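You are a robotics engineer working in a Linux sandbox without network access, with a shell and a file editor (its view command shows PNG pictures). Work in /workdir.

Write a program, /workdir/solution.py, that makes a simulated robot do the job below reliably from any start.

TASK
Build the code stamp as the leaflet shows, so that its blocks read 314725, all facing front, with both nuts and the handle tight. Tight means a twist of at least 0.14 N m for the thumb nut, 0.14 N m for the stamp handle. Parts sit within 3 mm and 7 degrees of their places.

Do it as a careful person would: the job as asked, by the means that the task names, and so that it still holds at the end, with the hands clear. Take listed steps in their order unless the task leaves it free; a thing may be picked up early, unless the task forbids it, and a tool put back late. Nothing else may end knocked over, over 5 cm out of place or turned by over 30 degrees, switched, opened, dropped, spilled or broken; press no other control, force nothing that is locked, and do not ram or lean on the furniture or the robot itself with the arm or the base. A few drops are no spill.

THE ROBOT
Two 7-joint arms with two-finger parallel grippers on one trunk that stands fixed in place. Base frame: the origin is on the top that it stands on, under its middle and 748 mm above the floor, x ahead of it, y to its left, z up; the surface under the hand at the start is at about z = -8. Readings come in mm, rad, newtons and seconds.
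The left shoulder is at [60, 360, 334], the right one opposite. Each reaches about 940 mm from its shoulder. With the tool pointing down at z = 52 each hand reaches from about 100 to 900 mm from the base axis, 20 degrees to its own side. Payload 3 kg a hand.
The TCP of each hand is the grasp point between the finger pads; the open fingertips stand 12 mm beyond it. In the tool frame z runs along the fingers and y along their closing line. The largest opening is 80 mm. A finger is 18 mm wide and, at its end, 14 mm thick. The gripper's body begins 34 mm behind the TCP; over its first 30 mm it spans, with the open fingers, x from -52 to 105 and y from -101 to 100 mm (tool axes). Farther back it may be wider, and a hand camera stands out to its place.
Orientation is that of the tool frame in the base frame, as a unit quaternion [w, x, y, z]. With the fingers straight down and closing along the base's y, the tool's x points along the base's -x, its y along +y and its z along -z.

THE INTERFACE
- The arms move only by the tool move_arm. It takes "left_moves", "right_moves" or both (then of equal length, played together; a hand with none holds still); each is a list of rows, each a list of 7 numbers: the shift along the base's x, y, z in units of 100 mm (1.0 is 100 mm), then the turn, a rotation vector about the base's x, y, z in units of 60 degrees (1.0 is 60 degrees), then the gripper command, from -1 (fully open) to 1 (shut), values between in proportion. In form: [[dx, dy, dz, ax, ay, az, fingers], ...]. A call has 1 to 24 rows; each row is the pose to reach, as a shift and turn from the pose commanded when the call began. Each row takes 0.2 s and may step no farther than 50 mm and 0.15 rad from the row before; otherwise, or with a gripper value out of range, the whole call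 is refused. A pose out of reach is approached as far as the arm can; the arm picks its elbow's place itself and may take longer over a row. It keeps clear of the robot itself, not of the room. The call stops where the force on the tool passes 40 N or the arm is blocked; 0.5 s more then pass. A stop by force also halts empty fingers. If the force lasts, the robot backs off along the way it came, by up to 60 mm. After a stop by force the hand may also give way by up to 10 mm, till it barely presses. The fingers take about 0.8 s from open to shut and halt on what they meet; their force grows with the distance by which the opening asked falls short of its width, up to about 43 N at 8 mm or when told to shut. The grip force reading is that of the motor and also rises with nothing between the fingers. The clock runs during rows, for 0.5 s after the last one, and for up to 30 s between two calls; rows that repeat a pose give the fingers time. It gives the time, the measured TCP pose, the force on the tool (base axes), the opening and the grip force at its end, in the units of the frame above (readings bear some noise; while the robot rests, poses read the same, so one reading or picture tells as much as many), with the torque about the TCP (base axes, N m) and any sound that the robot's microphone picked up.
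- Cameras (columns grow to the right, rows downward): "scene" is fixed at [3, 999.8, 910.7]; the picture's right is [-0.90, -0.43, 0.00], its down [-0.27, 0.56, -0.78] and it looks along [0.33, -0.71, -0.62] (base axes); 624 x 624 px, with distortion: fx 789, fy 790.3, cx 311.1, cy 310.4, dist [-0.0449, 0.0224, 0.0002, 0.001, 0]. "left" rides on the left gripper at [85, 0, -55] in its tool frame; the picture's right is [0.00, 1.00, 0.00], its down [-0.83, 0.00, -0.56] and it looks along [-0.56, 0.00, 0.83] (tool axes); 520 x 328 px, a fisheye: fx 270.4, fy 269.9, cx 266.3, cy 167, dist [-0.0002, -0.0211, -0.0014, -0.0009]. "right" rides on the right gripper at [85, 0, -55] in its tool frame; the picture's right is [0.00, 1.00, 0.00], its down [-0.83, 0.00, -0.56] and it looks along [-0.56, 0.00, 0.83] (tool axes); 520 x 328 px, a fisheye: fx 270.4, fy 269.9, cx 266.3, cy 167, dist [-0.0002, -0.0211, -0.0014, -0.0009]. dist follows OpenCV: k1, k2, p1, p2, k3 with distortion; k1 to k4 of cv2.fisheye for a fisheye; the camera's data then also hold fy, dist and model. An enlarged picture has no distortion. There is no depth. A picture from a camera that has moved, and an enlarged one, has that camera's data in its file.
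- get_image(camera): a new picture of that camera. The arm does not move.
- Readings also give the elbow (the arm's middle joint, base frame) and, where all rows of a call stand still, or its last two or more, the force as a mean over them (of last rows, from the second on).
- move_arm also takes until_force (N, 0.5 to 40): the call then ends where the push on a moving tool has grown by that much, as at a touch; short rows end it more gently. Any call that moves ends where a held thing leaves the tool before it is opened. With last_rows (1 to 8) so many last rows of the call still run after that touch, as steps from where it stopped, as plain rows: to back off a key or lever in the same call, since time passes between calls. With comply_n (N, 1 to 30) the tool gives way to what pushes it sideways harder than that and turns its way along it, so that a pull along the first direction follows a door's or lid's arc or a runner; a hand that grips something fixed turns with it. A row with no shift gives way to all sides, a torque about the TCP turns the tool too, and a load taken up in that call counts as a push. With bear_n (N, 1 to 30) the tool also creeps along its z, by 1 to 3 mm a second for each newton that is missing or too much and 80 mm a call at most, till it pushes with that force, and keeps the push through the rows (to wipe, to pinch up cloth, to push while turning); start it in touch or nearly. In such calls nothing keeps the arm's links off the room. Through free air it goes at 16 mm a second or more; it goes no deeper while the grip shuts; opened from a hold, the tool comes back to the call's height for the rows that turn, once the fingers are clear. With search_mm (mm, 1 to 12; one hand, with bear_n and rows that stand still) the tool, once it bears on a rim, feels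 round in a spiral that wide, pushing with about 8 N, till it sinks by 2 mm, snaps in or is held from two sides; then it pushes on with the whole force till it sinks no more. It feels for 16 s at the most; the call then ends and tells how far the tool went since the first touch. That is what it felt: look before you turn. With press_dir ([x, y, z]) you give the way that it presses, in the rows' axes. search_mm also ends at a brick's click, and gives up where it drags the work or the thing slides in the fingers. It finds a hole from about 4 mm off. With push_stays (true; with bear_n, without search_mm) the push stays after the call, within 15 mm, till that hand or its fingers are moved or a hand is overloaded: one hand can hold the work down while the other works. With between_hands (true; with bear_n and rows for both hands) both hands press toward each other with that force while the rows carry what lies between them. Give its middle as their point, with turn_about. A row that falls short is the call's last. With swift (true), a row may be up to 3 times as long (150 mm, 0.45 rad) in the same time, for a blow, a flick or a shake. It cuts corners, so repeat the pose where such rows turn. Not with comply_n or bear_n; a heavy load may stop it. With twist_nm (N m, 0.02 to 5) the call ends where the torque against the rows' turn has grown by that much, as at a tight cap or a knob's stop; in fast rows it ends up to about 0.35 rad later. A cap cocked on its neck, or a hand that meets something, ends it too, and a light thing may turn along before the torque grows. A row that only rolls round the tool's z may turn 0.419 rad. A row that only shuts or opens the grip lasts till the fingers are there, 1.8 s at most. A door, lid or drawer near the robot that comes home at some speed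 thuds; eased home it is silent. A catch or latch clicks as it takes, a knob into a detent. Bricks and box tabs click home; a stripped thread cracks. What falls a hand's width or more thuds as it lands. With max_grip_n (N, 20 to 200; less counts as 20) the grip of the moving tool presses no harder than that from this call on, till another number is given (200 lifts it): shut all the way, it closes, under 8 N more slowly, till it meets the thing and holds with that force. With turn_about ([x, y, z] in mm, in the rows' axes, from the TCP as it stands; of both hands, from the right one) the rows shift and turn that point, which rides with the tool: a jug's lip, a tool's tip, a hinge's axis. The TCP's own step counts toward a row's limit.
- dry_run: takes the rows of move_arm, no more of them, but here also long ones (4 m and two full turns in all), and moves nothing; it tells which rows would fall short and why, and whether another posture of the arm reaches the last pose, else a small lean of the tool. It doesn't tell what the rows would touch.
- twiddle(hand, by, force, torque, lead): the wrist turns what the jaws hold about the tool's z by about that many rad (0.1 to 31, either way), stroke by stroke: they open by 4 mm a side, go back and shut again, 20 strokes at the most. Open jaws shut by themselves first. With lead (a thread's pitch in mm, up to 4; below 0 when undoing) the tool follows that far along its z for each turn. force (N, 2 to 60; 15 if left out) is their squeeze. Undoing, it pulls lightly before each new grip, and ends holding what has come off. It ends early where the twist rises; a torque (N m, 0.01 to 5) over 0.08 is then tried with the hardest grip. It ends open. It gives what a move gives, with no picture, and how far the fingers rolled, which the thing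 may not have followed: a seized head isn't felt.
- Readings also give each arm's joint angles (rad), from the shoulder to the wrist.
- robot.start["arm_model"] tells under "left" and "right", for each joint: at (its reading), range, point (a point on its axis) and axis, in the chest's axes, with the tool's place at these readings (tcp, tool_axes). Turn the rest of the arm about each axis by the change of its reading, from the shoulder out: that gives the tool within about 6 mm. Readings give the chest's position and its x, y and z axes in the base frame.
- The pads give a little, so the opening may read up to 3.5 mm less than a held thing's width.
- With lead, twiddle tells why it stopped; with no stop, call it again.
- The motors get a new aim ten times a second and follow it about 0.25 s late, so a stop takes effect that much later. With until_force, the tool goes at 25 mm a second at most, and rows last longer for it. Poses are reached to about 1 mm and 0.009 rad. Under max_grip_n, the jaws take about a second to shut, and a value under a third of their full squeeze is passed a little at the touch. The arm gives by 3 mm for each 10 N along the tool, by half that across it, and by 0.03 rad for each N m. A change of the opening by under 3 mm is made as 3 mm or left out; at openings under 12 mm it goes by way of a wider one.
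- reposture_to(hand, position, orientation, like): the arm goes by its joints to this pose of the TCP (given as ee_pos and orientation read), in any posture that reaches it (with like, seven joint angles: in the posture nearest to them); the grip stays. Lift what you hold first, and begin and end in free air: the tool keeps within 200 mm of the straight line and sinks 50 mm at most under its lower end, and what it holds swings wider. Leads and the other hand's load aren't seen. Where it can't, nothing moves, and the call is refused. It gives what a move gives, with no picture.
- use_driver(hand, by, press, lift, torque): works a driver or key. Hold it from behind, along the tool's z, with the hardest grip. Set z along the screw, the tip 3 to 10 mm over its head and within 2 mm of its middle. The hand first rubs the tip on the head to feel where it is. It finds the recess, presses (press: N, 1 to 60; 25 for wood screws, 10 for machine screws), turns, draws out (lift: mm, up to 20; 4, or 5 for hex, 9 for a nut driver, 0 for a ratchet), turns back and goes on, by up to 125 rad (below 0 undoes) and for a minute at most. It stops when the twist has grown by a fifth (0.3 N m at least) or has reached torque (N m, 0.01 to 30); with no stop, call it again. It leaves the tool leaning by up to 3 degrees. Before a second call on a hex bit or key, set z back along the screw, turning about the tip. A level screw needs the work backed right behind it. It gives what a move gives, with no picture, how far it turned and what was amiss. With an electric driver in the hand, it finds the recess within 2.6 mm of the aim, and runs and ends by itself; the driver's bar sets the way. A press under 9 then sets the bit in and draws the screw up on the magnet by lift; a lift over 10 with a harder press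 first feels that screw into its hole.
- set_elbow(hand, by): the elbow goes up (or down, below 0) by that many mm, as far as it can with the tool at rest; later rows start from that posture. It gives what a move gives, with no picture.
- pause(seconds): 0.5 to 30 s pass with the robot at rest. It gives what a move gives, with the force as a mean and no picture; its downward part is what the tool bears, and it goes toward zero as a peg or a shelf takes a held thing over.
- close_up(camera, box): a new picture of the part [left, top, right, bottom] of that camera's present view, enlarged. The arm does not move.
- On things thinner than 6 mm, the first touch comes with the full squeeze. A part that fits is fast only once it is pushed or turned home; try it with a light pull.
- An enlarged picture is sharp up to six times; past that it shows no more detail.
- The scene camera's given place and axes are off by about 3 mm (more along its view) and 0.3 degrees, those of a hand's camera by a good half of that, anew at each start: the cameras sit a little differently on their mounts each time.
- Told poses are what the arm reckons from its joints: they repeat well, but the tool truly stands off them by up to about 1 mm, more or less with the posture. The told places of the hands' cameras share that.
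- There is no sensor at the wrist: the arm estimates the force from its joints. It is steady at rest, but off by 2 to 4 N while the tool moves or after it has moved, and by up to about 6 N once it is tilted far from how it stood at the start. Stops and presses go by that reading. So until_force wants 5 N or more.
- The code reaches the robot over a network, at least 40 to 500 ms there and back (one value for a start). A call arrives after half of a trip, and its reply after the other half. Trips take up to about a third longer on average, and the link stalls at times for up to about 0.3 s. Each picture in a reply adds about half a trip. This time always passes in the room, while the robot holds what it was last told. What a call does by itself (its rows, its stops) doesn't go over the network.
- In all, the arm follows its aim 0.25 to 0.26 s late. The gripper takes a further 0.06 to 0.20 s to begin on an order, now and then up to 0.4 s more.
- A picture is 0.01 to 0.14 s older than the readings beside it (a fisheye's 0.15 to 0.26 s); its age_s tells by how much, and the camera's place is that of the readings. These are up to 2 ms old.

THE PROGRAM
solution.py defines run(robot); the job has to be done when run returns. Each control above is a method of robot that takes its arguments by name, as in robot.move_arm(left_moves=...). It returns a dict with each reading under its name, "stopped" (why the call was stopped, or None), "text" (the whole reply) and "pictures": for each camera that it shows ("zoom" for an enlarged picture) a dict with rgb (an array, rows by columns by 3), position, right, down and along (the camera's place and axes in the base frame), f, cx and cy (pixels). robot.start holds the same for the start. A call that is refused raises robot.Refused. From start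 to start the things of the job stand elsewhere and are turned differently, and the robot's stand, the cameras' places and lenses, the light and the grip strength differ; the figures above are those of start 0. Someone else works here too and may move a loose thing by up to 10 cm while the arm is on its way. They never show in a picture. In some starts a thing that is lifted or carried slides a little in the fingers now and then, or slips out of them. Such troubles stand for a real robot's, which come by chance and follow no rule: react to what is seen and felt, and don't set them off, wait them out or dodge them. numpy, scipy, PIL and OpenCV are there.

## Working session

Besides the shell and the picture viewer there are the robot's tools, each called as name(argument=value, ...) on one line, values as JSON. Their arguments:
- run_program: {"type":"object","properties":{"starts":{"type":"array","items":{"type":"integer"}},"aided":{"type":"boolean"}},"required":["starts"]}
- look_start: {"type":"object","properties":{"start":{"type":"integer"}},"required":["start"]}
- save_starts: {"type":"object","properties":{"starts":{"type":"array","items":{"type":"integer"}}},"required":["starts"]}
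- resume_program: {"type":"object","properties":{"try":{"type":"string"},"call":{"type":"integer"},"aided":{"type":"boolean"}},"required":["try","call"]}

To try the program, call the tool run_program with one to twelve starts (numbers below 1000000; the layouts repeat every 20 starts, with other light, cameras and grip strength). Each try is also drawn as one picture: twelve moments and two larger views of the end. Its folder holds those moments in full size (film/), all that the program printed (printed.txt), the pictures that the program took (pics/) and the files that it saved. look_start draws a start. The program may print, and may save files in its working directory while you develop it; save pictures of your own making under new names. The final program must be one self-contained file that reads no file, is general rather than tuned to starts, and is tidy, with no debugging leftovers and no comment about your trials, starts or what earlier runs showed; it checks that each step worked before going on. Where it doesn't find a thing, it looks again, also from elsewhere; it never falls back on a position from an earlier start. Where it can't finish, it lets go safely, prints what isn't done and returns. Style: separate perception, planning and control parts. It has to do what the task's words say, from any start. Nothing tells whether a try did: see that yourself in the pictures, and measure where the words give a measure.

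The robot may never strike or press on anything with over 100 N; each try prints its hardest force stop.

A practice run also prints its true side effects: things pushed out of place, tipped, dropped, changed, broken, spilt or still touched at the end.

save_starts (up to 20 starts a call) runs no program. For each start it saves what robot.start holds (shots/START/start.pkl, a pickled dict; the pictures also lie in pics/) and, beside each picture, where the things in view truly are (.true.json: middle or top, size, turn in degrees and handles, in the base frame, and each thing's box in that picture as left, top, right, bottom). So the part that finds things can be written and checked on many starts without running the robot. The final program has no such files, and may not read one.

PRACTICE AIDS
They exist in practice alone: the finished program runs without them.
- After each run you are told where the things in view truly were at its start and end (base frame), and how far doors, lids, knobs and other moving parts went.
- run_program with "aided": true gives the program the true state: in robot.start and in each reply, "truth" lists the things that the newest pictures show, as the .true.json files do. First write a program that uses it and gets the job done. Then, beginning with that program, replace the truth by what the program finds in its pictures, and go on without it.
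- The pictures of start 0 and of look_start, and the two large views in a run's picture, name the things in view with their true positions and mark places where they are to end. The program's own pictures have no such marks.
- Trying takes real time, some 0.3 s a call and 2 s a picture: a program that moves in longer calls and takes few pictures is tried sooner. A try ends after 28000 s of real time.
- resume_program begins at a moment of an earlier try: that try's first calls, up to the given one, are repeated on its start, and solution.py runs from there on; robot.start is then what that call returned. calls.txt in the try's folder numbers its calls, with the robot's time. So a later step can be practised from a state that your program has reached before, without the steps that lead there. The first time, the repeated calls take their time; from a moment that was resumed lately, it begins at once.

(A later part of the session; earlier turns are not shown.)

```bash
cd /workdir && ls src && cat src/0*.py src/1*.py src/2*.py 2>/dev/null | head -600
```

```text
00_header.py
10_geometry.py
20_models.py
30_perception.py
40_planning.py
50_control.py
60_job.py
"""Builds the code stamp: six number blocks, the back plate, two thumb nuts and the handle.

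The hand cameras are calibrated on the stamp frame. Every part is then found by its colour,
measured by fitting its model to edges, picked, measured again in the fingers, put in place
and checked. A part that has fallen over is stood up first.

Sections: geometry, models, perception, planning, control, the job. Lengths are in mm.
"""

from dataclasses import dataclass
from functools import cache, cached_property
from itertools import islice, pairwise, product

import cv2
import numpy as np
from scipy.spatial.transform import Rotation

CODE = "314725"


# ----------------------------------------------------------------------------
# Geometry
# ----------------------------------------------------------------------------

UP = np.array([0.0, 0.0, 1.0])


def unit(v):
    v = np.asarray(v, float)
    return v / np.maximum(np.linalg.norm(v, axis=-1, keepdims=True), 1e-12)


def turn(axis, degrees):
    """Rotation matrix about 'x', 'y' or 'z'."""
    return Rotation.from_euler(axis, degrees, degrees=True).as_matrix()


def from_rotvec(w):
    return Rotation.from_rotvec(w).as_matrix()


def to_rotvec(R):
    return Rotation.from_matrix(R).as_rotvec()


def angle_between(a, b):
    return np.degrees(np.arccos(np.clip(unit(a) @ unit(b), -1, 1)))


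def swing(a, b):
    """The smallest rotation that takes direction a to direction b."""
    axis = np.cross(a, b)
    if np.linalg.norm(axis) < 1e-9:
        axis = np.cross(a, [0.3, 0.8, 0.52])
    return from_rotvec(unit(axis) * np.radians(angle_between(a, b)))


def heading(v):
    return np.degrees(np.arctan2(v[1], v[0]))


def wrap(degrees):
    return (degrees + 180.0) % 360.0 - 180.0


class Pose:
    """A rigid transform: rotation R and position p (mm)."""

    def __init__(self, R=None, p=(0, 0, 0)):
        self.R = np.eye(3) if R is None else np.array(R, float)
        self.p = np.array(p, float)

    def __matmul__(self, other):
        return Pose(self.R @ other.R, self.R @ other.p + self.p)

    def __call__(self, points):
        return np.asarray(points, float) @ self.R.T + self.p

    def inverse(self):
        return Pose(self.R.T, -self.R.T @ self.p)

    def local(self, points):
        return (np.asarray(points, float) - self.p) @ self.R

    def shifted(self, by):
        return Pose(self.R, self.p + by)

    def raised(self, height):
        return self.shifted(UP * height)

    def at_height(self, z):
        return Pose(self.R, [self.p[0], self.p[1], z])

    def nudged(self, step):
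        """Shifted by step[:3] and turned about its own origin by step[3:]."""
        return Pose(from_rotvec(step[3:]) @ self.R, self.p + step[:3])

    def step_to(self, other):
        return np.r_[other.p - self.p, to_rotvec(other.R @ self.R.T)]

    def gap_to(self, other):
        """Distance (mm) and angle (degrees) to another pose."""
        step = self.step_to(other)
        return np.linalg.norm(step[:3]), np.degrees(np.linalg.norm(step[3:]))

    @property
    def yaw(self):
        return heading(self.R[:, 0])

    @property
    def tilt(self):
        return angle_between(self.R[:, 2], UP)


# Kinds of edges: against the background, within the part, and round a hole.
OUTLINE, CREASE, HOLE = 0, 1, 2


class Box:
    """A box with rounded edges, given by two opposite corners."""

    def __init__(self, low, high, bevel=0.0, spacing=1.5, counts=None):
        self.low, self.high, self.bevel = np.array(low, float), np.array(high, float), bevel
        self.spacing, self.counts = spacing, counts

    @cached_property
    def ridges(self):
        """Points on the edges of the unrounded core, with their faces' normals."""
        middle, half = (self.low + self.high) / 2, (self.high - self.low) / 2
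        rows = []
        for k, s, t in product(range(3), (-1, 1), (-1, 1)):
            along, first, second = np.eye(3)[k], s * np.eye(3)[k - 1], t * np.eye(3)[k - 2]
            count = self.counts[k] if self.counts else max(2, int(2 * half[k] / self.spacing))
            for x in np.linspace(-1, 1, count) * (half[k] - min(1.5, half[k] / 2)):
                point = middle + (half - self.bevel) * (first + second) + x * along
                rows.append([point, along, first, second])
        return np.array(rows).transpose(1, 0, 2)

    def edges(self, eye):
        points, along, first, second = self.ridges
        sight = eye - points
        faces = ((sight * first).sum(1) > self.bevel) * 1 + ((sight * second).sum(1) > self.bevel)
        normals = unit(np.cross(along, sight))
        normals *= np.sign((normals * (first + second)).sum(1) + 1e-9)[:, None]
        outward = np.where((faces == 1)[:, None], normals, unit(first + second))
        kinds = np.where(faces == 1, OUTLINE, CREASE)
        return points + self.bevel * outward, normals, kinds, faces > 0

    def distance(self, points):
        middle, half = (self.low + self.high) / 2, (self.high - self.low) / 2
        beyond = np.abs(points - middle) - half + self.bevel
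        return (np.linalg.norm(np.maximum(beyond, 0), axis=-1)
                + np.minimum(beyond.max(-1), 0) - self.bevel)

    @cached_property
    def hulls(self):
        return [np.array(list(product(*zip(self.low, self.high))))]

    def surface(self, spacing):
        """Points all over the faces."""
        lines = [np.linspace(a, b, int(np.ceil((b - a) / spacing)) + 1) for a, b in zip(self.low, self.high)]
        points = np.stack(np.meshgrid(*lines), -1).reshape(-1, 3)
        return points[((points == self.low) | (points == self.high)).any(1)]


class Lathe:
    """A turned solid about a line parallel to z; profile rows are (radius, z), rising."""

    def __init__(self, profile, centre=(0, 0), spacing=1.5):
        self.profile = np.array(profile, float)
        self.centre = np.array([*centre, 0.0])
        self.spacing = spacing

    @cached_property
    def skin(self):
        """Points along the closed profile, and outward normals there."""
        line = np.vstack([[0, self.profile[0, 1]], self.profile, [0, self.profile[-1, 1]]])
        points, normals = [], []
        for a, b in pairwise(line):
            length = np.linalg.norm(b - a)
            if length > 1e-6:
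                for t in np.linspace(0, 1, max(2, int(length / self.spacing) + 1)):
                    points.append(a + t * (b - a))
                    normals.append([(b - a)[1] / length, (a - b)[0] / length])
        return np.array(points), np.array(normals)

    def edges(self, eye):
        points, normals = self.skin
        count = max(16, int(2 * np.pi * points[:, 0].max() / self.spacing))
        around = np.linspace(0, 2 * np.pi, count + 1)
        radial = np.stack([np.cos(around), np.sin(around), 0 * around], -1)[:, None]
        grid = self.centre + radial * points[:, :1] + UP * points[:, 1:]
        facing = radial * normals[:, :1] + UP * normals[:, 1:]
        seen = ((eye - grid) * facing).sum(-1)
        found, outward = [], []
        for a, b in ((np.s_[:-1], np.s_[1:]), (np.s_[:-1, :-1], np.s_[:-1, 1:])):
            flips = seen[a] * seen[b] < 0
            t = (seen[a][flips] / (seen[a][flips] - seen[b][flips]))[:, None]
            found.append(grid[a][flips] * (1 - t) + grid[b][flips] * t)
            outward.append(unit(facing[a][flips] * (1 - t) + facing[b][flips] * t))
        found, outward = np.vstack(found), np.vstack(outward)
        return found, outward, np.full(len(found), OUTLINE), np.ones(len(found), bool)

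    def distance(self, points):
        """Distance to the surface, near enough for hiding and clearance tests."""
        radii, heights = self.profile.T
        z = points[..., 2]
        radius = np.linalg.norm((points - self.centre)[..., :2], axis=-1)
        side = radius - np.interp(z, heights, radii)
        ends = np.maximum(heights[0] - z, z - heights[-1])
        return (np.hypot(np.maximum(side, 0), np.maximum(ends, 0))
                + np.minimum(np.maximum(side, ends), 0))

    @cached_property
    def hulls(self):
        around = np.linspace(0, 2 * np.pi, 20, endpoint=False)
        ring = np.stack([np.cos(around), np.sin(around), 0 * around], -1)
        rings = [self.centre + ring * r + UP * z for r, z in self.profile]
        return [np.vstack(pair) for pair in pairwise(rings)]


class Rim:
    """A line drawn on a face that looks along +z (or -z), such as the lip of a hole."""

    def __init__(self, points, tangents, centre, kind, facing=1):
        self.points, self.tangents = np.array(points, float), np.array(tangents, float)
        self.centre, self.kind, self.facing = np.array(centre, float), kind, facing

    @classmethod
    def circle(cls, centre, radius, count, kind=HOLE, facing=1):
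        around = np.linspace(0, 2 * np.pi, count, endpoint=False)
        radial = np.stack([np.cos(around), np.sin(around), 0 * around], -1)
        return cls(centre + radius * radial, np.cross(UP, radial), centre, kind, facing)

    @classmethod
    def rectangle(cls, centre, width, depth, count=6):
        points, tangents = [], []
        half = np.array([width, depth, 0]) / 2
        for k, side, t in product((0, 1), (-1, 1), np.linspace(-0.75, 0.75, count)):
            points.append(centre + half * (side * np.eye(3)[k] + t * np.eye(3)[1 - k]))
            tangents.append(np.eye(3)[1 - k])
        return cls(points, tangents, centre, HOLE)

    def edges(self, eye):
        sight = unit(eye - self.points)
        normals = unit(np.cross(self.tangents, sight))
        normals *= np.sign((normals * (self.points - self.centre)).sum(1))[:, None]
        return self.points, normals, np.full(len(sight), self.kind), sight[:, 2] * self.facing > 0.2


class Shape:
    """The solids of a part and the rims on them, in the part's own frame."""

    MARCH = np.r_[1.0:10:1.0, 10:40:2.0, 40:100:4.0]

    def __init__(self, solids, rims=(), unseen=()):
        self.drawn = list(solids) + list(rims)
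        self.solids = list(solids) + list(unseen)
        self.hulls = [hull for solid in self.solids for hull in solid.hulls]
        self.corners = np.vstack(self.hulls)
        self.middle = (self.corners.min(0) + self.corners.max(0)) / 2
        self.radius = np.linalg.norm(self.corners - self.middle, axis=1).max()

    def distance(self, points):
        return np.min([solid.distance(points) for solid in self.solids], axis=0)

    def blocks(self, points, directions):
        """Whether rays from the points run into the shape."""
        steps = points[:, None] + directions[:, None] * self.MARCH[:, None]
        return self.distance(steps).min(1) < -0.15

    def edges(self, eye):
        """Edge points seen from the eye, their outward normals across the sight, and kinds."""
        points, normals, kinds, shown = map(np.concatenate, zip(*(d.edges(eye) for d in self.drawn)))
        points, normals, kinds = points[shown], normals[shown], kinds[shown]
        sight = unit(eye - points)
        backed = (kinds == OUTLINE) & self.blocks(points + 0.4 * normals, -sight)
        kinds = np.where(backed, CREASE, kinds)
        shown = ~self.blocks(points, sight)
        return points[shown], normals[shown], kinds[shown]


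# ----------------------------------------------------------------------------
# Models of the kit and of the gripper
# ----------------------------------------------------------------------------

# The frame's origin is the middle of its top face: x runs along the row, -y is the front.
BOARD_Z, TABLE_Z = -19.0, -31.0
POCKETS_X = (np.arange(6) - 2.5) * 20.0
POSTS_X = (-74.0, 74.0)
POST_TOP, PLATE_TOP, STUD_HEIGHT = 33.0, 23.0, 10.0
CLEAR_Z = 62.0

FRAME = Shape(
    [Box([-86, -18, -14], [86, 18, 0], 0.3, counts=(44, 10, 3))]
    + [Lathe([(2.8, 0), (2.8, 21), (3, 21.2), (3, 32.2), (2.2, POST_TOP)], (x, 0), 2.5) for x in POSTS_X],
    [Rim.rectangle(np.array([x, 0, 0]), 15.0, 18.9) for x in POCKETS_X],
    unseen=[Box([min(68 * s, 95 * s), -27, BOARD_Z], [max(68 * s, 95 * s), 27, -4]) for s in (-1, 1)])

BLOCK = Shape(
    [Box([-8.5, -12, 0.9], [8.5, 12, 16], 0.6), Box([-7.1, -9.1, -13], [7.1, 9.1, 3], 0.5)],
    unseen=[Box([-5.5, -7.5, -16], [5.5, 7.5, -13])])

# The print on the blocks' tops, one character to the mm, with the bar at the front.
DIGITS = dict(zip("3147250", np.float32([[[mark == "#" for mark in word] for word in line.split()] for line in """\
............  ............  ............  ............  ............  ............  ............
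...#####....  ......###...  ....#####...  ..########..  ....#####...  ..########..  ....####....
..#######...  .....####...  ....#####...  ..########..  ...#######..  ..########..  ...######...
..########..  ...######...  ...######...  ..########..  ..########..  ..########..  ..########..
.####.####..  ...######...  ...######...  ......####..  ..####.####.  ..####......  ..########..
.####..###..  ...#.####...  ...######...  ......####..  ..###..####.  ..###.......  ..###..###..
......####..  .....####...  ...##.###...  ......###...  ..###..####.  ..#######...  ..###..###..
.....#####..  .....####...  ..###.###...  .....####...  ..###..####.  ..########..  ..###..###..
.....####...  .....####...  ..###.###...  .....####...  .......###..  ..########..  ..###..###..
.....#####..  .....####...  ..###.###...  ....####....  ......####..  ..###..####.  ..###..###..
......####..  .....####...  ..##..###...  ....####....  .....####...  .......####.  ..###..###..
.......###..  .....####...  .###..###...  ....####....  ....####....  .......####.  ..###..###..
.####..###..  .....####...  .#########..  ...####.....  ....####....  ..###..####.  ..###..###..
.####..###..  .....####...  .#########..  ...####.....  ...####.....  ..###..####.  ..###..###..
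.####.####..  .....####...  .#########..  ...####.....  ...###......  ..###..###..  ..########..
..########..  .....####...  ......####..  ...####.....  ..#########.  ..########..  ..########..
..#######...  .....####...  ......###...  ...####.....  ..#########.  ..########..  ...######...
...#####....  .....####...  ......###...  ...####.....  ..#########.  ...######...  ....####....
............  ............  ............  ............  ............  ............  ............
.##########.  .##########.  .##########.  .##########.  .##########.  .##########.  .##########.
.##########.  .##########.  .##########.  .##########.  .##########.  .##########.  .##########.
............  ............  ............  ............  ............  ............  ............
""".splitlines()]).swapaxes(0, 1)))

PLATE = Shape(
    [Box([-86, -14, -8], [86, 14, 0], 0.4, counts=(44, 10, 3)),
     Lathe([(4, 0), (4, STUD_HEIGHT - 0.8), (3.2, STUD_HEIGHT)], spacing=2.0)],
    [Rim.circle(np.array([x, 0, 0]), 3.9, 14, CREASE) for x in POSTS_X])

NUT = Shape(
    [Lathe([(8, -7.5), (8, -3.5), (12.9, -3.49), (12.9, 7.5)], spacing=1.0)],
    [Rim.circle(np.array([0, 0, 7.5 * s]), 3.3, 32, HOLE, s) for s in (-1, 1)])

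HANDLE = Shape(
    [Lathe([(13, 0), (13, 12.9), (12.3, 12.91), (9.3, 24.3), (10.6, 33.4), (17.9, 46), (17.9, 60.8),
            (16.6, 64), (9.7, 70), (1, 71.5)])],
    [Rim.circle(np.array([0, 0, 12.9]), 13, 54, CREASE)])

# The kit's board with its ribs, rests and peg; the leaflet and the wall behind it, the basket on its left.
BOARD = Box([-390, -120, TABLE_Z], [390, 180, BOARD_Z])
BENCH = Shape(
    [BOARD]
    + [Box([x - 11, y - 14, BOARD_Z], [x + 11, y + 14, BOARD_Z + 6])
       for x in (-150, -200, -250, -300) for y in (-50, 20)]
    + [Box([x - 5, 29, BOARD_Z], [x + 5, 71, BOARD_Z + 10]) for x in (180, 280)]
    + [Box([291, -46, BOARD_Z], [299, -38, BOARD_Z + 9])]
    + [Box([-280, 195 + 14 * k, TABLE_Z], [280, 700, 10 + 40 * k]) for k in range(7)]
    + [Box([-700, 400, TABLE_Z], [700, 700, 900]), Box([-700, -70, TABLE_Z], [-405, 700, 36]),
       Box([-700, -50, TABLE_Z], [-435, 700, 60])])


@dataclass(eq=False)
class Kind:
    """What parts of one kind have in common; all in the part's own frame."""

    shape: Shape
    rests: list     # directions that can point up when it lies on the board, upright first
    spins: list     # turns about z that leave it as it was
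    sides: list     # ways to close the fingers on it: (angle about z, width)
    holds: list     # (height of the spot between the pads, how far that lies beyond the TCP)
    entry: float    # how far above its place it meets the pocket, post or stud
    topple: float   # let go at this tilt, it still settles upright
    pitch: float = 0.0


ALL_ROUND = list(range(0, 360, 15))
BLOCKS = Kind(BLOCK, [UP, [1, 0, 0], [0, 1, 0], -UP], [0], [(90, 24), (270, 24), (0, 17), (180, 17)],
              [(8.5, 6), (9, 9), (12, 9)], entry=17, topple=4)
PLATES = Kind(PLATE, [UP], [0, 180], [(90, 28), (270, 28)], [(-4, 6), (-4, 10)], entry=18, topple=28)
NUTS = Kind(NUT, [UP, [0, 1, 0], -UP], ALL_ROUND, [(angle, 26) for angle in ALL_ROUND],
            [(2, 4.5), (2, 8), (-1, 8)], entry=10, topple=26, pitch=1.0)
HANDLES = Kind(HANDLE, [UP, [0, 0.994, 0.108]], ALL_ROUND, [(angle, 36) for angle in ALL_ROUND],
               [(53.5, 3), (53.5, 7)], entry=10, topple=0, pitch=1.25)


# The tool frame with the fingers straight down and the camera towards the robot.
DOWN = np.diag([-1.0, 1.0, -1.0])
FINGER_TIP = 12.0


def mirrored(low, high):
    """The box between two corners and its mirror image in y."""
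    return [Box(low, high), Box([low[0], -high[1], low[2]], [high[0], -low[1], high[2]])]


def pads(gap):
    return mirrored([-9, gap / 2, -6], [9, gap / 2 + 9.5, FINGER_TIP])


def fingers(gap):
    return (mirrored([-9, gap / 2, -6], [9, gap / 2 + 14, FINGER_TIP])
            + mirrored([-10, gap / 2 + 6, -16], [10, gap / 2 + 20, -6])
            + mirrored([-11, gap / 2 + 10, -34], [11, gap / 2 + 26, -16]))


HAND_BODY = [Box([-20, -102, -60], [20, 102, -34]), Box([-29, -102, -103], [29, 102, -60]),
             Box([-52, -22, -85], [-28, 22, -42]), Box([72, -15, -78], [107, 15, -40]),
             Box([-46, -92, -150], [46, 92, -103]), Box([-60, -60, -260], [60, 60, -150])]
HAND_POINTS = np.vstack([box.surface(9.0) for box in HAND_BODY])


@cache
def finger_points(gap):
    return np.vstack([box.surface(4.0) for box in fingers(gap)])


UPPER_ARM, FOREARM, WRIST = 327.0, 393.0, 207.0
LOWER_BALL = np.array([turn("z", yaw) @ turn("y", tilt) @ -UP
                       for tilt in range(0, 91, 18) for yaw in np.linspace(0, 360, 1 + tilt // 5)])
```

```bash
cd /workdir && cat src/30_perception.py
```

```text
# ----------------------------------------------------------------------------
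# Perception
# ----------------------------------------------------------------------------

# Qualities of a pose: known for sure, a fit that needs no second thought, the least that is believed.
CERTAIN, CONVINCING, PLAUSIBLE = 2.0, 0.62, 0.42


def camera_pose(data):
    u, _, v = np.linalg.svd(np.stack([data["right"], data["down"], data["along"]], 1))
    return Pose(u @ v, data["position"])


def disc(radius):
    return cv2.getStructuringElement(cv2.MORPH_ELLIPSE, (2 * int(radius) + 1,) * 2)


def window(image, corner, size, outside=0.0):
    """The part of an image that begins at a corner, which may lie outside it."""
    shift = np.float32([[1, 0, -corner[0]], [0, 1, -corner[1]]])
    return cv2.warpAffine(image, shift, tuple(map(int, size)), borderValue=outside)


def sample(image, pixels):
    """Bilinear samples of an image at an array of (column, row) places."""
    grid = pixels.reshape(len(pixels), -1, 2).astype(np.float32)
    values = cv2.remap(image, grid, None, cv2.INTER_LINEAR, borderMode=cv2.BORDER_REPLICATE)
    return values.reshape(pixels.shape[:-1] + image.shape[2:])


class Picture:
    """An enlarged picture (a plain pinhole view) with the poses of its camera and hand."""

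    def __init__(self, data, camera, tool, gap, white):
        self.rgb, self.f, self.centre = data["rgb"], data["f"], np.array([data["cx"], data["cy"]])
        self.camera, self.tool, self.gap, self.white = camera, tool, gap, white
        self.size = np.array(self.rgb.shape[1::-1])
        self.masks = {}

    def project(self, points):
        local = self.camera.local(points)
        return self.f * local[..., :2] / np.maximum(local[..., 2:], 1.0) + self.centre

    def rays(self, pixels):
        flat = (np.asarray(pixels, float) - self.centre) / self.f
        return unit(np.concatenate([flat, np.ones_like(flat[..., :1])], -1) @ self.camera.R.T)

    def on_level(self, pixels, z):
        rays = self.rays(pixels)
        return self.camera.p + rays * ((z - self.camera.p[2]) / rays[..., 2:])

    def scale_at(self, point):
        """Pixels per mm near a point."""
        return self.f / max(self.camera.local(point)[2], 1.0)

    def contains(self, pixels, margin=0):
        return np.all((pixels >= margin) & (pixels <= self.size - 1 - margin), axis=-1)

    @cached_property
    def colour(self):
        """The smoothed picture with the camera's colour cast taken out."""
        return cv2.GaussianBlur(self.rgb.astype(np.float32) / np.float32(self.white), (0, 0), 0.9)

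    @cached_property
    def grey(self):
        return self.colour.mean(-1)

    @cached_property
    def hsv(self):
        """Hue, saturation and value; the saturation is made up for glare that outshines the board."""
        hsv = cv2.cvtColor(cv2.GaussianBlur(self.colour, (0, 0), 0.8), cv2.COLOR_RGB2HSV)
        hsv[..., 1] *= np.clip(self.colour.min(-1) / (0.7 * np.percentile(self.grey, 70)), 1, 2) ** 2
        return hsv

    def painted(self, paint):
        if paint not in self.masks:
            self.masks[paint] = np.float32(paint(self))
        return self.masks[paint]

    @cached_property
    def gripper(self):
        return self.tool, Shape(fingers(self.gap + 2.5))

    def flatten(self, image, plane, half_width, half_depth, scale):
        """The image as it lies on the plane z = 0 of a pose, with +y up; and where it is seen."""
        x = (np.arange(round(2 * half_width * scale)) + 0.5) / scale - half_width
        y = half_depth - (np.arange(round(2 * half_depth * scale)) + 0.5) / scale
        pixels = self.project(plane(np.stack([*np.meshgrid(x, y), np.zeros((len(y), len(x)))], -1)))
        blur = 0.4 * self.scale_at(plane.p) / scale
        if blur > 0.7:
            image = cv2.GaussianBlur(image, (0, 0), blur)
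        return sample(image, pixels), self.contains(pixels)

    def silhouette(self, solid, pose, shrink):
        """A solid's outline, filled, in a picture that is smaller by `shrink`; and its corner."""
        hulls = [np.clip((self.project(pose(hull)) + 0.5) / shrink - 0.5, -200, 720) for hull in solid.hulls]
        corner = np.floor(np.vstack(hulls).min(0))
        mask = np.zeros(np.int32(np.vstack(hulls).max(0) - corner + 2)[::-1], np.uint8)
        for hull in hulls:
            cv2.fillConvexPoly(mask, cv2.convexHull(np.int32((hull - corner) * 16)), 1, shift=4)
        return np.float32(mask), corner


def ramp(values, low, high):
    return np.clip((values - low) / (high - low), 0, 1)


@dataclass(frozen=True)
class Hue:
    """A paint: rates pixels from 0 to 1 by how near they are to a hue (degrees), if vivid enough.

    A glossy part mirrors the room along its outline, where edges count that much without paint.
    """

    hue: float
    spread: float
    vivid: float
    gloss: float = 0.25

    def __call__(self, picture):
        hues, saturation, _ = cv2.split(picture.hsv)
        return (ramp(np.abs(wrap(hues - self.hue)), 1.3 * self.spread, 0.7 * self.spread)
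                * ramp(saturation, self.vivid - 0.08, self.vivid + 0.08))


def against_board(picture):
    """The brightness of each pixel over that of the board around it."""
    small = cv2.resize(picture.grey, None, fx=0.125, fy=0.125, interpolation=cv2.INTER_AREA)
    around = np.maximum(cv2.medianBlur(np.uint8(np.clip(small, 1, 255)), 31), 0.9 * np.percentile(small, 70))
    return picture.grey / cv2.resize(np.float32(around), picture.grey.shape[::-1])


def black_paint(picture):
    return ramp(against_board(picture), 0.82, 0.64) * ramp(picture.hsv[..., 1], 0.4, 0.25)


def find_edges(picture, shape, pose, paint, reach, hiders):
    """Searches across each edge of the model; gives the model's points, the directions of
    search, the pixels found, how clear each find is (0 to 1), and how many there would be
    with nothing in the way."""
    points, normals, kinds = shape.edges(pose.local(picture.camera.p))
    world = pose(points)
    pixels = picture.project(world)
    keep = picture.contains(pixels, 4)
    for place, hider in [picture.gripper, *hiders]:
        if np.linalg.norm(place(hider.middle) - pose(shape.middle)) > hider.radius + shape.radius + 70:
            continue
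        local = place.local(world + 0.8 * normals @ pose.R.T)
        sight = unit(place.local(picture.camera.p) - local)
        keep &= ~hider.blocks(local - sight, sight)
    points, normals, kinds, world, pixels = (a[keep] for a in (points, normals, kinds, world, pixels))
    if not len(points):
        return points, pixels, pixels, np.zeros(0), len(keep)

    across = unit(picture.project(world + 0.1 * normals @ pose.R.T) - pixels)
    along = across[:, ::-1] * [1, -1]
    scale = picture.scale_at(pose.p)
    radius = max(2.0, reach * scale)
    offsets = np.arange(-np.ceil(radius) - 4, np.ceil(radius) + 4.1, 0.5)
    grid = (pixels[:, None, None] + across[:, None, None] * offsets[:, None, None]
            + along[:, None, None] * np.arange(-2, 3)[:, None])
    colours = sample(picture.colour, grid).mean(2)
    change = (colours[:, 8:-4] - colours[:, 4:-8]) / np.sqrt(colours[:, 6:-6].mean(-1, keepdims=True).mean(1, keepdims=True) + 10)
    score = np.linalg.norm(change, axis=-1)
    dark_inside = (kinds == HOLE) | (kinds == OUTLINE) & (paint is black_paint)
    score[dark_inside] *= change[dark_inside].mean(-1) > 0
    if isinstance(paint, Hue):
        painted = sample(picture.painted(paint), grid).mean(2)
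        inside = cv2.dilate(painted, np.ones((1, int(2 * scale) + 1), np.uint8), anchor=(int(2 * scale), 0))
        leaves = np.maximum(ramp(inside[:, :-12] - painted[:, 12:], 0, 0.5), paint.gloss)
        score[kinds == OUTLINE] *= leaves[kinds == OUTLINE]
    offsets = offsets[7:-7]
    before, peak, after = score[:, :-2], score[:, 1:-1], score[:, 2:]
    peak = peak * (peak >= np.maximum(before, after))
    best = np.arange(len(points)), (peak * np.exp(-0.5 * (offsets / radius) ** 2)).argmax(1)
    before, peak, after = before[best], peak[best], after[best]
    shift = 0.25 * (before - after) / np.minimum(before - 2 * peak + after, -1e-6)
    found = pixels + across * (offsets[best[1]] + np.clip(shift, -0.25, 0.25))[:, None]
    clear = ramp(peak, 0.2, 1.0)
    return points, across, found, clear * np.where(kinds == CREASE, 0.5, 1.0), len(keep)


def stiffness(shift, degrees, axes=np.eye(3)):
    """How firmly a pose is known, from its likely shifts and turns about the given axes."""
    spread = np.r_[np.broadcast_to(shift, 3), np.radians(np.broadcast_to(degrees, 3))]
    both = np.kron(np.eye(2), axes)
    return both @ np.diag(spread ** -2.0) @ both.T


def fit(shape, guess, pictures, prior, reach, paint=None, hiders=(), calibrate=False):
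    """Fits a model to the edges in pictures, starting within `reach` mm of the truth.

    Gives the pose, the share of the model's edges that were found, and the correction to
    the camera's mount (none unless calibrate is set).
    """
    pose, mount = guess, Pose()
    cameras = [picture.camera for picture in pictures]
    priors = np.zeros((12, 12))
    priors[:6, :6] = prior
    priors[6:, 6:] = stiffness(2.0, 0.25) if calibrate else stiffness(1e-3, 1e-4)
    support = 0.0
    for span in [*np.geomspace(reach, 0.5, 7), 0.5]:
        slopes, misses, weights, tolerances, total = [], [], [], [], 0
        for picture in pictures:
            points, across, found, clear, count = find_edges(picture, shape, pose, paint, span, hiders)
            total += count
            world = pose(points)
            local = picture.camera.local(world)
            scale = picture.scale_at(pose.p)
            pull = np.c_[across, -(across * local[:, :2]).sum(1) / local[:, 2]] * picture.f / local[:, 2:]
            pull_world = pull @ picture.camera.R.T
            slopes.append(np.c_[pull_world, np.cross(world - pose.p, pull_world), -pull, -np.cross(local, pull)])
            misses.append(((picture.project(world) - found) * across).sum(1))
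            weights.append(clear * 0.25 / (0.3 + 0.06 * scale) ** 2)
            tolerances.append(np.full(len(points), max(0.5 * span * scale, 1.0)))
        slopes, misses, weights, tolerances = map(np.concatenate, (slopes, misses, weights, tolerances))
        if len(misses) < 12:
            return guess, 0.0, Pose()
        offset = np.r_[guess.step_to(pose), Pose().step_to(mount)]
        step = np.zeros(12)
        for _ in range(6):
            trust = weights / (1 + ((misses + slopes @ step) / tolerances) ** 2) ** 2
            step = -np.linalg.solve(slopes.T @ (slopes * trust[:, None]) + priors,
                                    slopes.T @ (trust * misses) + priors @ offset)
        pose = pose.nudged(step[:6])
        hits = (weights > 0) & (np.abs(misses + slopes @ step) < 1.3 * tolerances)
        support = float(hits.sum() / max(len(hits), 0.4 * total))
        if calibrate:
            mount = mount @ Pose().nudged(step[6:])
            for picture, camera in zip(pictures, cameras):
                picture.camera = camera @ mount
    return pose, support, mount


def best_match(image, template, angles):
    """The best place (row, column) and angle of a turned template in an image, and its score."""
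    side = int(np.hypot(*template.shape)) | 1
    best = (-1.0, None, None)
    for angle in angles:
        warp = cv2.getRotationMatrix2D((np.array(template.shape[::-1]) - 1) / 2, angle, 1)
        warp[:, 2] += (side - np.array(template.shape[::-1])) / 2
        turned = cv2.warpAffine(template, warp, (side, side), borderMode=cv2.BORDER_REPLICATE)
        mask = cv2.warpAffine(np.ones_like(template), warp, (side, side))
        padded = cv2.copyMakeBorder(image, *[side // 2] * 4, cv2.BORDER_REFLECT)
        scores = cv2.matchTemplate(padded, turned, cv2.TM_CCOEFF_NORMED, mask=np.float32(mask > 0.9))
        scores[~(np.abs(scores) <= 1)] = 0
        place = np.unravel_index(scores.argmax(), scores.shape)
        best = max(best, (scores[place], place, angle), key=lambda match: match[0])
    return best


def find_frame(picture, centre):
    """Looks for the row of six dark pockets round a place; gives the frame's pose or None."""
    half = 260
    image, seen = picture.flatten(np.log(picture.grey + 5), Pose(p=centre), half, half, 0.5)
    image[~seen] = np.median(image)
    image += np.random.default_rng(0).normal(0, 0.02, image.shape).astype(np.float32)
    template = np.ones((32, 150), np.float32)
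    for x in POCKETS_X:
        template[7:25, int(68 + x):int(82 + x)] = 0
    template = cv2.resize(template, None, fx=0.5, fy=0.5, interpolation=cv2.INTER_AREA)
    score, (row, column), yaw = best_match(image, template, range(-180, 0, 3))
    if score < 0.45:
        return None
    middle = picture.project(centre + [2 * column + 1 - half, half - 2 * row - 1, 0])
    fits = [fit(FRAME, Pose(turn("z", yaw), picture.on_level(middle, centre[2] + dz)), [picture],
                stiffness(10, (0.3, 0.3, 3)), 4.0) for dz in (-12, 0, 12)]
    pose, support, _ = max(fits, key=lambda result: result[1])
    return pose if support > 0.5 else None


def board_white(picture, frame):
    """The colour cast of a picture, from the bare grey board behind the frame."""
    patch, seen = picture.flatten(picture.rgb, frame @ Pose(p=[0, 60, BOARD_Z]), 90, 50, 0.5)
    colour = np.median(patch[seen], axis=0)
    return colour / colour.mean()


@dataclass(eq=False)
class Part:
    """One loose part: what it looks like, where it belongs in the frame, and where it is."""

    name: str
    kind: Kind
    paint: object
    place: Pose = None
    digit: str = None
    pose: Pose = None

    @property
    def shape(self):
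        return self.kind.shape

    @property
    def middle(self):
        return self.pose(self.shape.middle)


def kit_parts():
    """The parts in the leaflet's order, and the two spare blocks."""
    paints = {"3": Hue(46, 10, 0.4), "1": Hue(3, 11, 0.35), "4": Hue(129, 40, 0.18),
              "7": Hue(274, 28, 0.2), "2": Hue(23, 10, 0.5), "5": Hue(222, 28, 0.28)}
    brass = Hue(41, 15, 0.35)
    wanted = [Part(f"block {digit}", BLOCKS, paints[digit], Pose(p=[x, 0, -0.9]), digit)
              for digit, x in zip(CODE, POCKETS_X)]
    wanted.append(Part("back plate", PLATES, black_paint, Pose(p=[0, 0, PLATE_TOP])))
    wanted += [Part(f"{side} thumb nut", NUTS, brass, Pose(p=[x, 0, PLATE_TOP + 7.5]))
               for side, x in zip(("left", "right"), POSTS_X)]
    wanted.append(Part("handle", HANDLES, Hue(32, 20, 0.28, gloss=0.5), Pose(p=[0, 0, PLATE_TOP])))
    return wanted, [Part("block 6", BLOCKS, Hue(336, 18, 0.2)), Part("block 0", BLOCKS, None)]


class Cover:
    """Rates outlines of a part in a picture: +1 for each mm2 of its paint, -1 for each without."""

    UNSEEN = -0.25

    def __init__(self, picture, part, near, hiders, floor=-np.inf):
        """Hiders that stay under the height `floor` are left out."""
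        self.picture, self.shape = picture, part.shape
        self.shrink = max(1, int(picture.scale_at(near) / 1.4))
        self.scale = picture.scale_at(near) / self.shrink
        paint = cv2.resize(picture.painted(part.paint), None, fx=1 / self.shrink, fy=1 / self.shrink,
                           interpolation=cv2.INTER_AREA)
        self.seen = np.ones_like(paint)
        for pose, shape in [picture.gripper, *hiders]:
            for solid in shape.solids:
                corners = pose(np.vstack(solid.hulls))
                if picture.camera.local(corners)[:, 2].min() > 10 and corners[:, 2].max() > floor:
                    mask, corner = picture.silhouette(solid, pose, self.shrink)
                    behind = window(mask, -corner, paint.shape[::-1]) > 0
                    same_paint = paint[behind].sum() > 0.6 * behind.sum()
                    self.seen[behind & (same_paint | (paint < 0.5))] = 0
        self.paint = cv2.morphologyEx(paint * self.seen, cv2.MORPH_CLOSE, disc(2.5 * self.scale))
        self.seen = np.maximum(self.seen, self.paint)
        self.worth = 2 * self.paint - self.seen + self.UNSEEN * (1 - self.seen)

    def gains(self, pose, reach):
        """The outline's worth at all shifts of up to `reach` mm."""
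        mask, corner = self.picture.silhouette(self.shape, pose, self.shrink)
        pad = int(reach * self.scale)
        around = window(self.worth, corner - pad, np.array(mask.shape[::-1]) + 2 * pad, self.UNSEEN)
        return cv2.matchTemplate(around, mask, cv2.TM_CCORR) / self.scale ** 2

    def gain(self, pose):
        return self.gains(pose, 0).item()

    def share(self, pose):
        """How far the outline is painted, where it is in sight, and a ring round it isn't."""
        mask, corner = self.picture.silhouette(self.shape, pose, self.shrink)
        pad = int(12 * self.scale)
        mask = np.pad(mask, pad)
        ring = cv2.dilate(mask, disc(pad)) - cv2.dilate(mask, disc(pad // 2))
        paint, seen = (window(image, corner - pad, mask.shape[::-1]) for image in (self.paint, self.seen))
        inside = (paint * mask).sum() / max((seen * mask).sum(), 0.4 * mask.sum(), 1)
        outside = (paint * ring).sum() / max(ring.sum(), 1)
        return float(inside * (1 - ramp(outside, 0.2, 0.7)))

    def best_ray(self, pose, reach):
        """The ray on which the part's middle covers most, if it keeps its orientation."""
        gains = self.gains(pose, reach)
        shift = np.array(np.unravel_index(gains.argmax(), gains.shape)[::-1]) - len(gains) // 2
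        return self.picture.rays(self.picture.project(pose(self.shape.middle)) + shift * self.shrink)

    def blobs(self, level):
        """Places on a level where patches of the part's paint lie."""
        patches = cv2.morphologyEx(np.uint8(self.paint > 0.6), cv2.MORPH_OPEN, disc(4 * self.scale))
        _, _, stats, centres = cv2.connectedComponentsWithStats(patches)
        areas = stats[1:, cv2.CC_STAT_AREA] / self.scale ** 2
        sized = (areas > 6 * self.shape.radius) & (areas < 300 * self.shape.radius)
        return self.picture.on_level((centres[1:][sized] + 0.5) * self.shrink, level)


def resting_orientations(kind):
    """For each face that a part can rest on, its orientations all round."""
    step = int(np.degrees(5.5 / kind.shape.radius))
    return [[turn("z", yaw) @ swing(unit(up), UP) for yaw in range(0, 1 if kind.pitch and not up[1] else 360, step)]
            for up in kind.rests]


def resting_height(shape, R):
    """How high the middle of a shape is when its lowest point touches a level top."""
    return -((shape.corners - shape.middle) @ R[2]).min()


def outline_guesses(covers, orientations, near, reach, level):
    """A pose for each orientation that best covers the paint in all pictures; the best first."""
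    shape, guesses = covers[0].shape, []
    for R in orientations:
        pose = Pose(R, near - R @ shape.middle)
        normal = 1e-3 * np.outer(UP, UP)
        target = normal @ UP * (level + resting_height(shape, R))
        for cover in covers:
            ray = cover.best_ray(pose, reach)
            across = np.eye(3) - np.outer(ray, ray)
            normal, target = normal + across, target + across @ cover.picture.camera.p
        guesses.append(pose.shifted(np.linalg.solve(normal, target) - near))
    return sorted(guesses, key=lambda guess: -sum(cover.gain(guess) for cover in covers))


def distinct(shape, poses, count):
    """The first few poses that don't fill nearly the same space."""
    kept = []
    for pose in poses:
        if len(kept) < count and all(shape.distance(other.local(pose(shape.corners))).max() > 2.5 for other in kept):
            kept.append(pose)
    return kept


def best_fit(part, covers, guesses, prior, hiders, reach=None):
    """The best of the fits from several guesses, and its quality (0 to 1)."""
    pictures = [cover.picture for cover in covers]
    reach = reach or max(2.5, part.shape.radius / 15)
    fits = [fit(part.shape, guess, pictures, prior, reach, part.paint, hiders)[:2] for guess in guesses]
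    rated = [(pose, support * min(cover.share(pose) for cover in covers)) for pose, support in fits]
    return max(rated, key=lambda result: result[1])


def tidied(kind, pose):
    """A round part's pose with its x axis level."""
    if not kind.pitch:
        return pose
    axis = pose.R[:, 2]
    return Pose(turn("z", heading(axis) + 90) @ turn("x", angle_between(axis, UP)), pose.p)


def spot(part, picture, frame, hiders):
    """All poses, with their quality, in which a part may be lying in a wide picture."""
    level = frame([0, 0, BOARD_Z])[2]
    if part.paint is None:
        return spot_by_print(picture, level, hiders)
    cover = Cover(picture, part, picture.on_level(picture.size / 2, level), hiders)
    found = []
    for near in cover.blobs(level + 14):
        if BOARD.distance(frame.local(near) * [1, 1, 0] + UP * BOARD_Z) > (1 if part.kind is PLATES else 80):
            continue
        guesses = [outline_guesses([cover], orientations, near, 0.6 * part.shape.radius,
                                   level + 10 * (part.kind is PLATES))[0]
                   for orientations in resting_orientations(part.kind)]
        guesses = [guess for guess in guesses if cover.share(guess) > 0.6]
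        if guesses:
            found.append(best_fit(part, [cover], guesses, stiffness((4, 4, 1), (2, 2, 10)), hiders))
    return [(tidied(part.kind, pose), quality) for pose, quality in found]


def spot_by_print(picture, level, hiders):
    """The white block, which has no colour to go by: the black 0 on its top."""
    centre, half = picture.on_level(picture.size / 2, level + 32), 160
    colour, seen = picture.flatten(np.log(picture.colour + 5), Pose(p=centre), half, half, 1)
    image = colour.mean(-1)
    image[~seen | (np.ptp(colour, axis=-1) > 0.28)] = np.median(image)
    image += np.random.default_rng(0).normal(0, 0.05, image.shape).astype(np.float32)
    template = cv2.GaussianBlur(np.pad(1 - DIGITS["0"], ((1, 1), (2, 2)), constant_values=1), (0, 0), 0.6)
    score, (row, column), yaw = best_match(image, template, range(0, 360, 12))
    pose = Pose(turn("z", yaw), centre + [column + 0.5 - half, half - row - 0.5, -16])
    return [(pose, score - 0.25)] if score > 0.8 else []


def cover_round(picture, part, pose, hiders):
    """A cover for a part that is thought to be near a pose."""
    return Cover(picture, part, pose(part.shape.middle), hiders, pose(part.shape.corners)[:, 2].min() + 2)


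def measure(part, pictures, sighting, level, hiders):
    """The pose of a part in close pictures from several sides, however it lies; and its quality."""
    covers = [cover_round(picture, part, sighting, hiders) for picture in pictures]
    near = sighting(part.shape.middle)
    guesses = [sighting] + [outline_guesses(covers, orientations, near, 22, level)[0]
                            for orientations in resting_orientations(part.kind)]
    pose, quality = best_fit(part, covers, guesses, stiffness(3, 8), hiders)
    if quality < CONVINCING:
        rng = np.random.default_rng(0)
        guesses, near = [pose, *guesses], pose(part.shape.middle)
        for spread in (0.5, 0.25, 0.12, 0.05):
            tried = [from_rotvec(rng.normal(0, spread, 3) * (k > 0)) @ guess.R
                     for guess in distinct(part.shape, guesses, 5) for k in range(40)]
            guesses = outline_guesses(covers, tried, near, 12, level)
            near = guesses[0](part.shape.middle)
        other = best_fit(part, covers, distinct(part.shape, guesses, 4), stiffness(3, 10), hiders)
        if other[1] > quality + 0.04:
            pose, quality = other
    pose = tidied(part.kind, pose)
    if pose.tilt < 8:
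        levelled = Pose(swing(pose.R[:, 2], UP) @ pose.R, pose.p)
        other = best_fit(part, covers, [levelled], stiffness(2, (0.02, 0.02, 3)), hiders, 1.5)
        if other[1] > quality - 0.12:
            pose, quality = other
    return tidied(part.kind, pose), quality


def remeasure(part, picture, pose, hiders):
    """The pose of a part that is thought to be within a few mm of a pose; and its quality."""
    return best_fit(part, [cover_round(picture, part, pose, hiders)], [pose], stiffness((2, 2, 1), 2), hiders, 2.5)


def measure_on_axis(part, picture, pose, hiders):
    """The pose of a part that can only have moved up or down; and its quality."""
    guesses = [pose.raised(dz) for dz in (0, 2.5)]
    return best_fit(part, [cover_round(picture, part, pose, hiders)], guesses, stiffness((0.3, 0.3, 3), 0.3), hiders)


def measure_held(part, picture, held, hiders):
    """The part's pose in the tool's frame, after it may have slid between the pads."""
    tool = picture.tool
    before = tool @ held
    cover = Cover(picture, part, before(part.shape.middle), ())
    slid = [(tool @ Pose(turn("y", pitch), [x, 0, 3]) @ Pose(p=[0, 0, -3]) @ held).raised(-drop)
            for pitch in np.linspace(-1, 1, 9) * np.degrees(8 / part.shape.radius)
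            for x in (-2.5, 0, 2.5) for drop in (0, 2, 4, 6, 8, 10)]
    slid.sort(key=lambda pose: -cover.gain(pose))
    straight = [before.raised(-drop) for drop in (0, 3, 6)]
    pose, quality = best_fit(part, [cover], straight, stiffness((0.5, 0.3, 3), (0.4, 0.5, 0.4), tool.R), hiders, 2)
    loose = best_fit(part, [cover], distinct(part.shape, slid, 3), stiffness((2, 0.5, 3), (1, 4, 1), tool.R), hiders, 2)
    if loose[1] > quality + 0.08:
        pose, quality = loose
    return tool.inverse() @ pose, quality


def read_block(picture, pose):
    """The digit on top of a block, whether the pose has its front right, and how sure that is."""
    top, _ = picture.flatten(picture.colour, pose @ Pose(p=[0, 0, 16]), 7.5, 11.5, 4)
    ground = np.median(np.vstack([top[:, :4], top[:, -4:]]).reshape(-1, 3), axis=0)
    ink = np.float32(np.linalg.norm(top / top.sum(-1, keepdims=True).clip(1) - ground / ground.sum(), axis=-1))
    scores = {(digit, forward): cv2.matchTemplate(
        ink, cv2.resize(glyph if forward else glyph[::-1, ::-1], None, fx=4, fy=4), cv2.TM_CCOEFF_NORMED).max()
        for digit, glyph in DIGITS.items() for forward in (True, False)}
    best = max(scores, key=scores.get)
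    return *best, scores[best]


def overlap(shape, pose, other):
    """Whether a shape in a pose would take up the same space as another part."""
    middle = pose(shape.middle)
    return min(other.shape.distance(other.pose.local(middle)), shape.distance(pose.local(other.middle))) < 3


class Bench:
    """What is known of the work: the frame, the parts fitted to it and sightings of the others."""

    def __init__(self, frame):
        self.frame = frame
        self.wanted, spares = kit_parts()
        self.parts = self.wanted + spares
        self.fitted, self.sightings = [], []

    @property
    def level(self):
        return self.frame([0, 0, BOARD_Z])[2]

    @property
    def loose(self):
        return [part for part in self.parts if part not in self.fitted]

    def things(self, but=()):
        """Poses and shapes of the frame and of the parts whose places are known."""
        known = [(part.pose, part.shape) for part in self.parts if part.pose is not None and part not in but]
        return known if FRAME in but else [(self.frame, FRAME), *known]

    def settle(self):
        """Gives each loose part its best sighting that no better one contradicts."""
        for part in self.parts:
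            part.pose = self.frame @ part.place if part in self.fitted else None
        for quality, part, pose in sorted(self.sightings, key=lambda sighting: -sighting[0]):
            others = [other for other in self.parts if other.pose is not None and quality < CERTAIN]
            if part.pose is None and not any(overlap(part.shape, pose, other) for other in others):
                part.pose = pose

    def forget(self, part):
        """The part is no longer where it was thought to be."""
        self.sightings = [(quality, seen, pose) for quality, seen, pose in self.sightings
                          if part.pose is None or seen.paint is not part.paint or not overlap(seen.shape, pose, part)]
        self.settle()

    def pin(self, part, pose):
        """The part is known to be in this pose."""
        self.sightings = [sighting for sighting in self.sightings if sighting[1] is not part]
        self.sightings.append((CERTAIN, part, pose))
        if part in self.fitted:
            part.place = self.frame.inverse() @ pose
        self.settle()

    def fix(self, part, pose):
        """The part has been fitted to the frame."""
        part.place = self.frame.inverse() @ pose
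        self.fitted.append(part)
        self.settle()

    def survey(self, picture):
        """Replaces the sightings within a wide picture by what it shows."""
        def shown(part, pose):
            return picture.contains(picture.project(pose(part.shape.corners)), 10).all()

        hiders = self.things(but=self.loose)
        self.sightings = [sighting for sighting in self.sightings if not shown(*sighting[1:])]
        self.sightings += [(quality, part, pose) for part in self.loose
                           for pose, quality in spot(part, picture, self.frame, hiders) if quality > PLAUSIBLE]
        self.settle()
```

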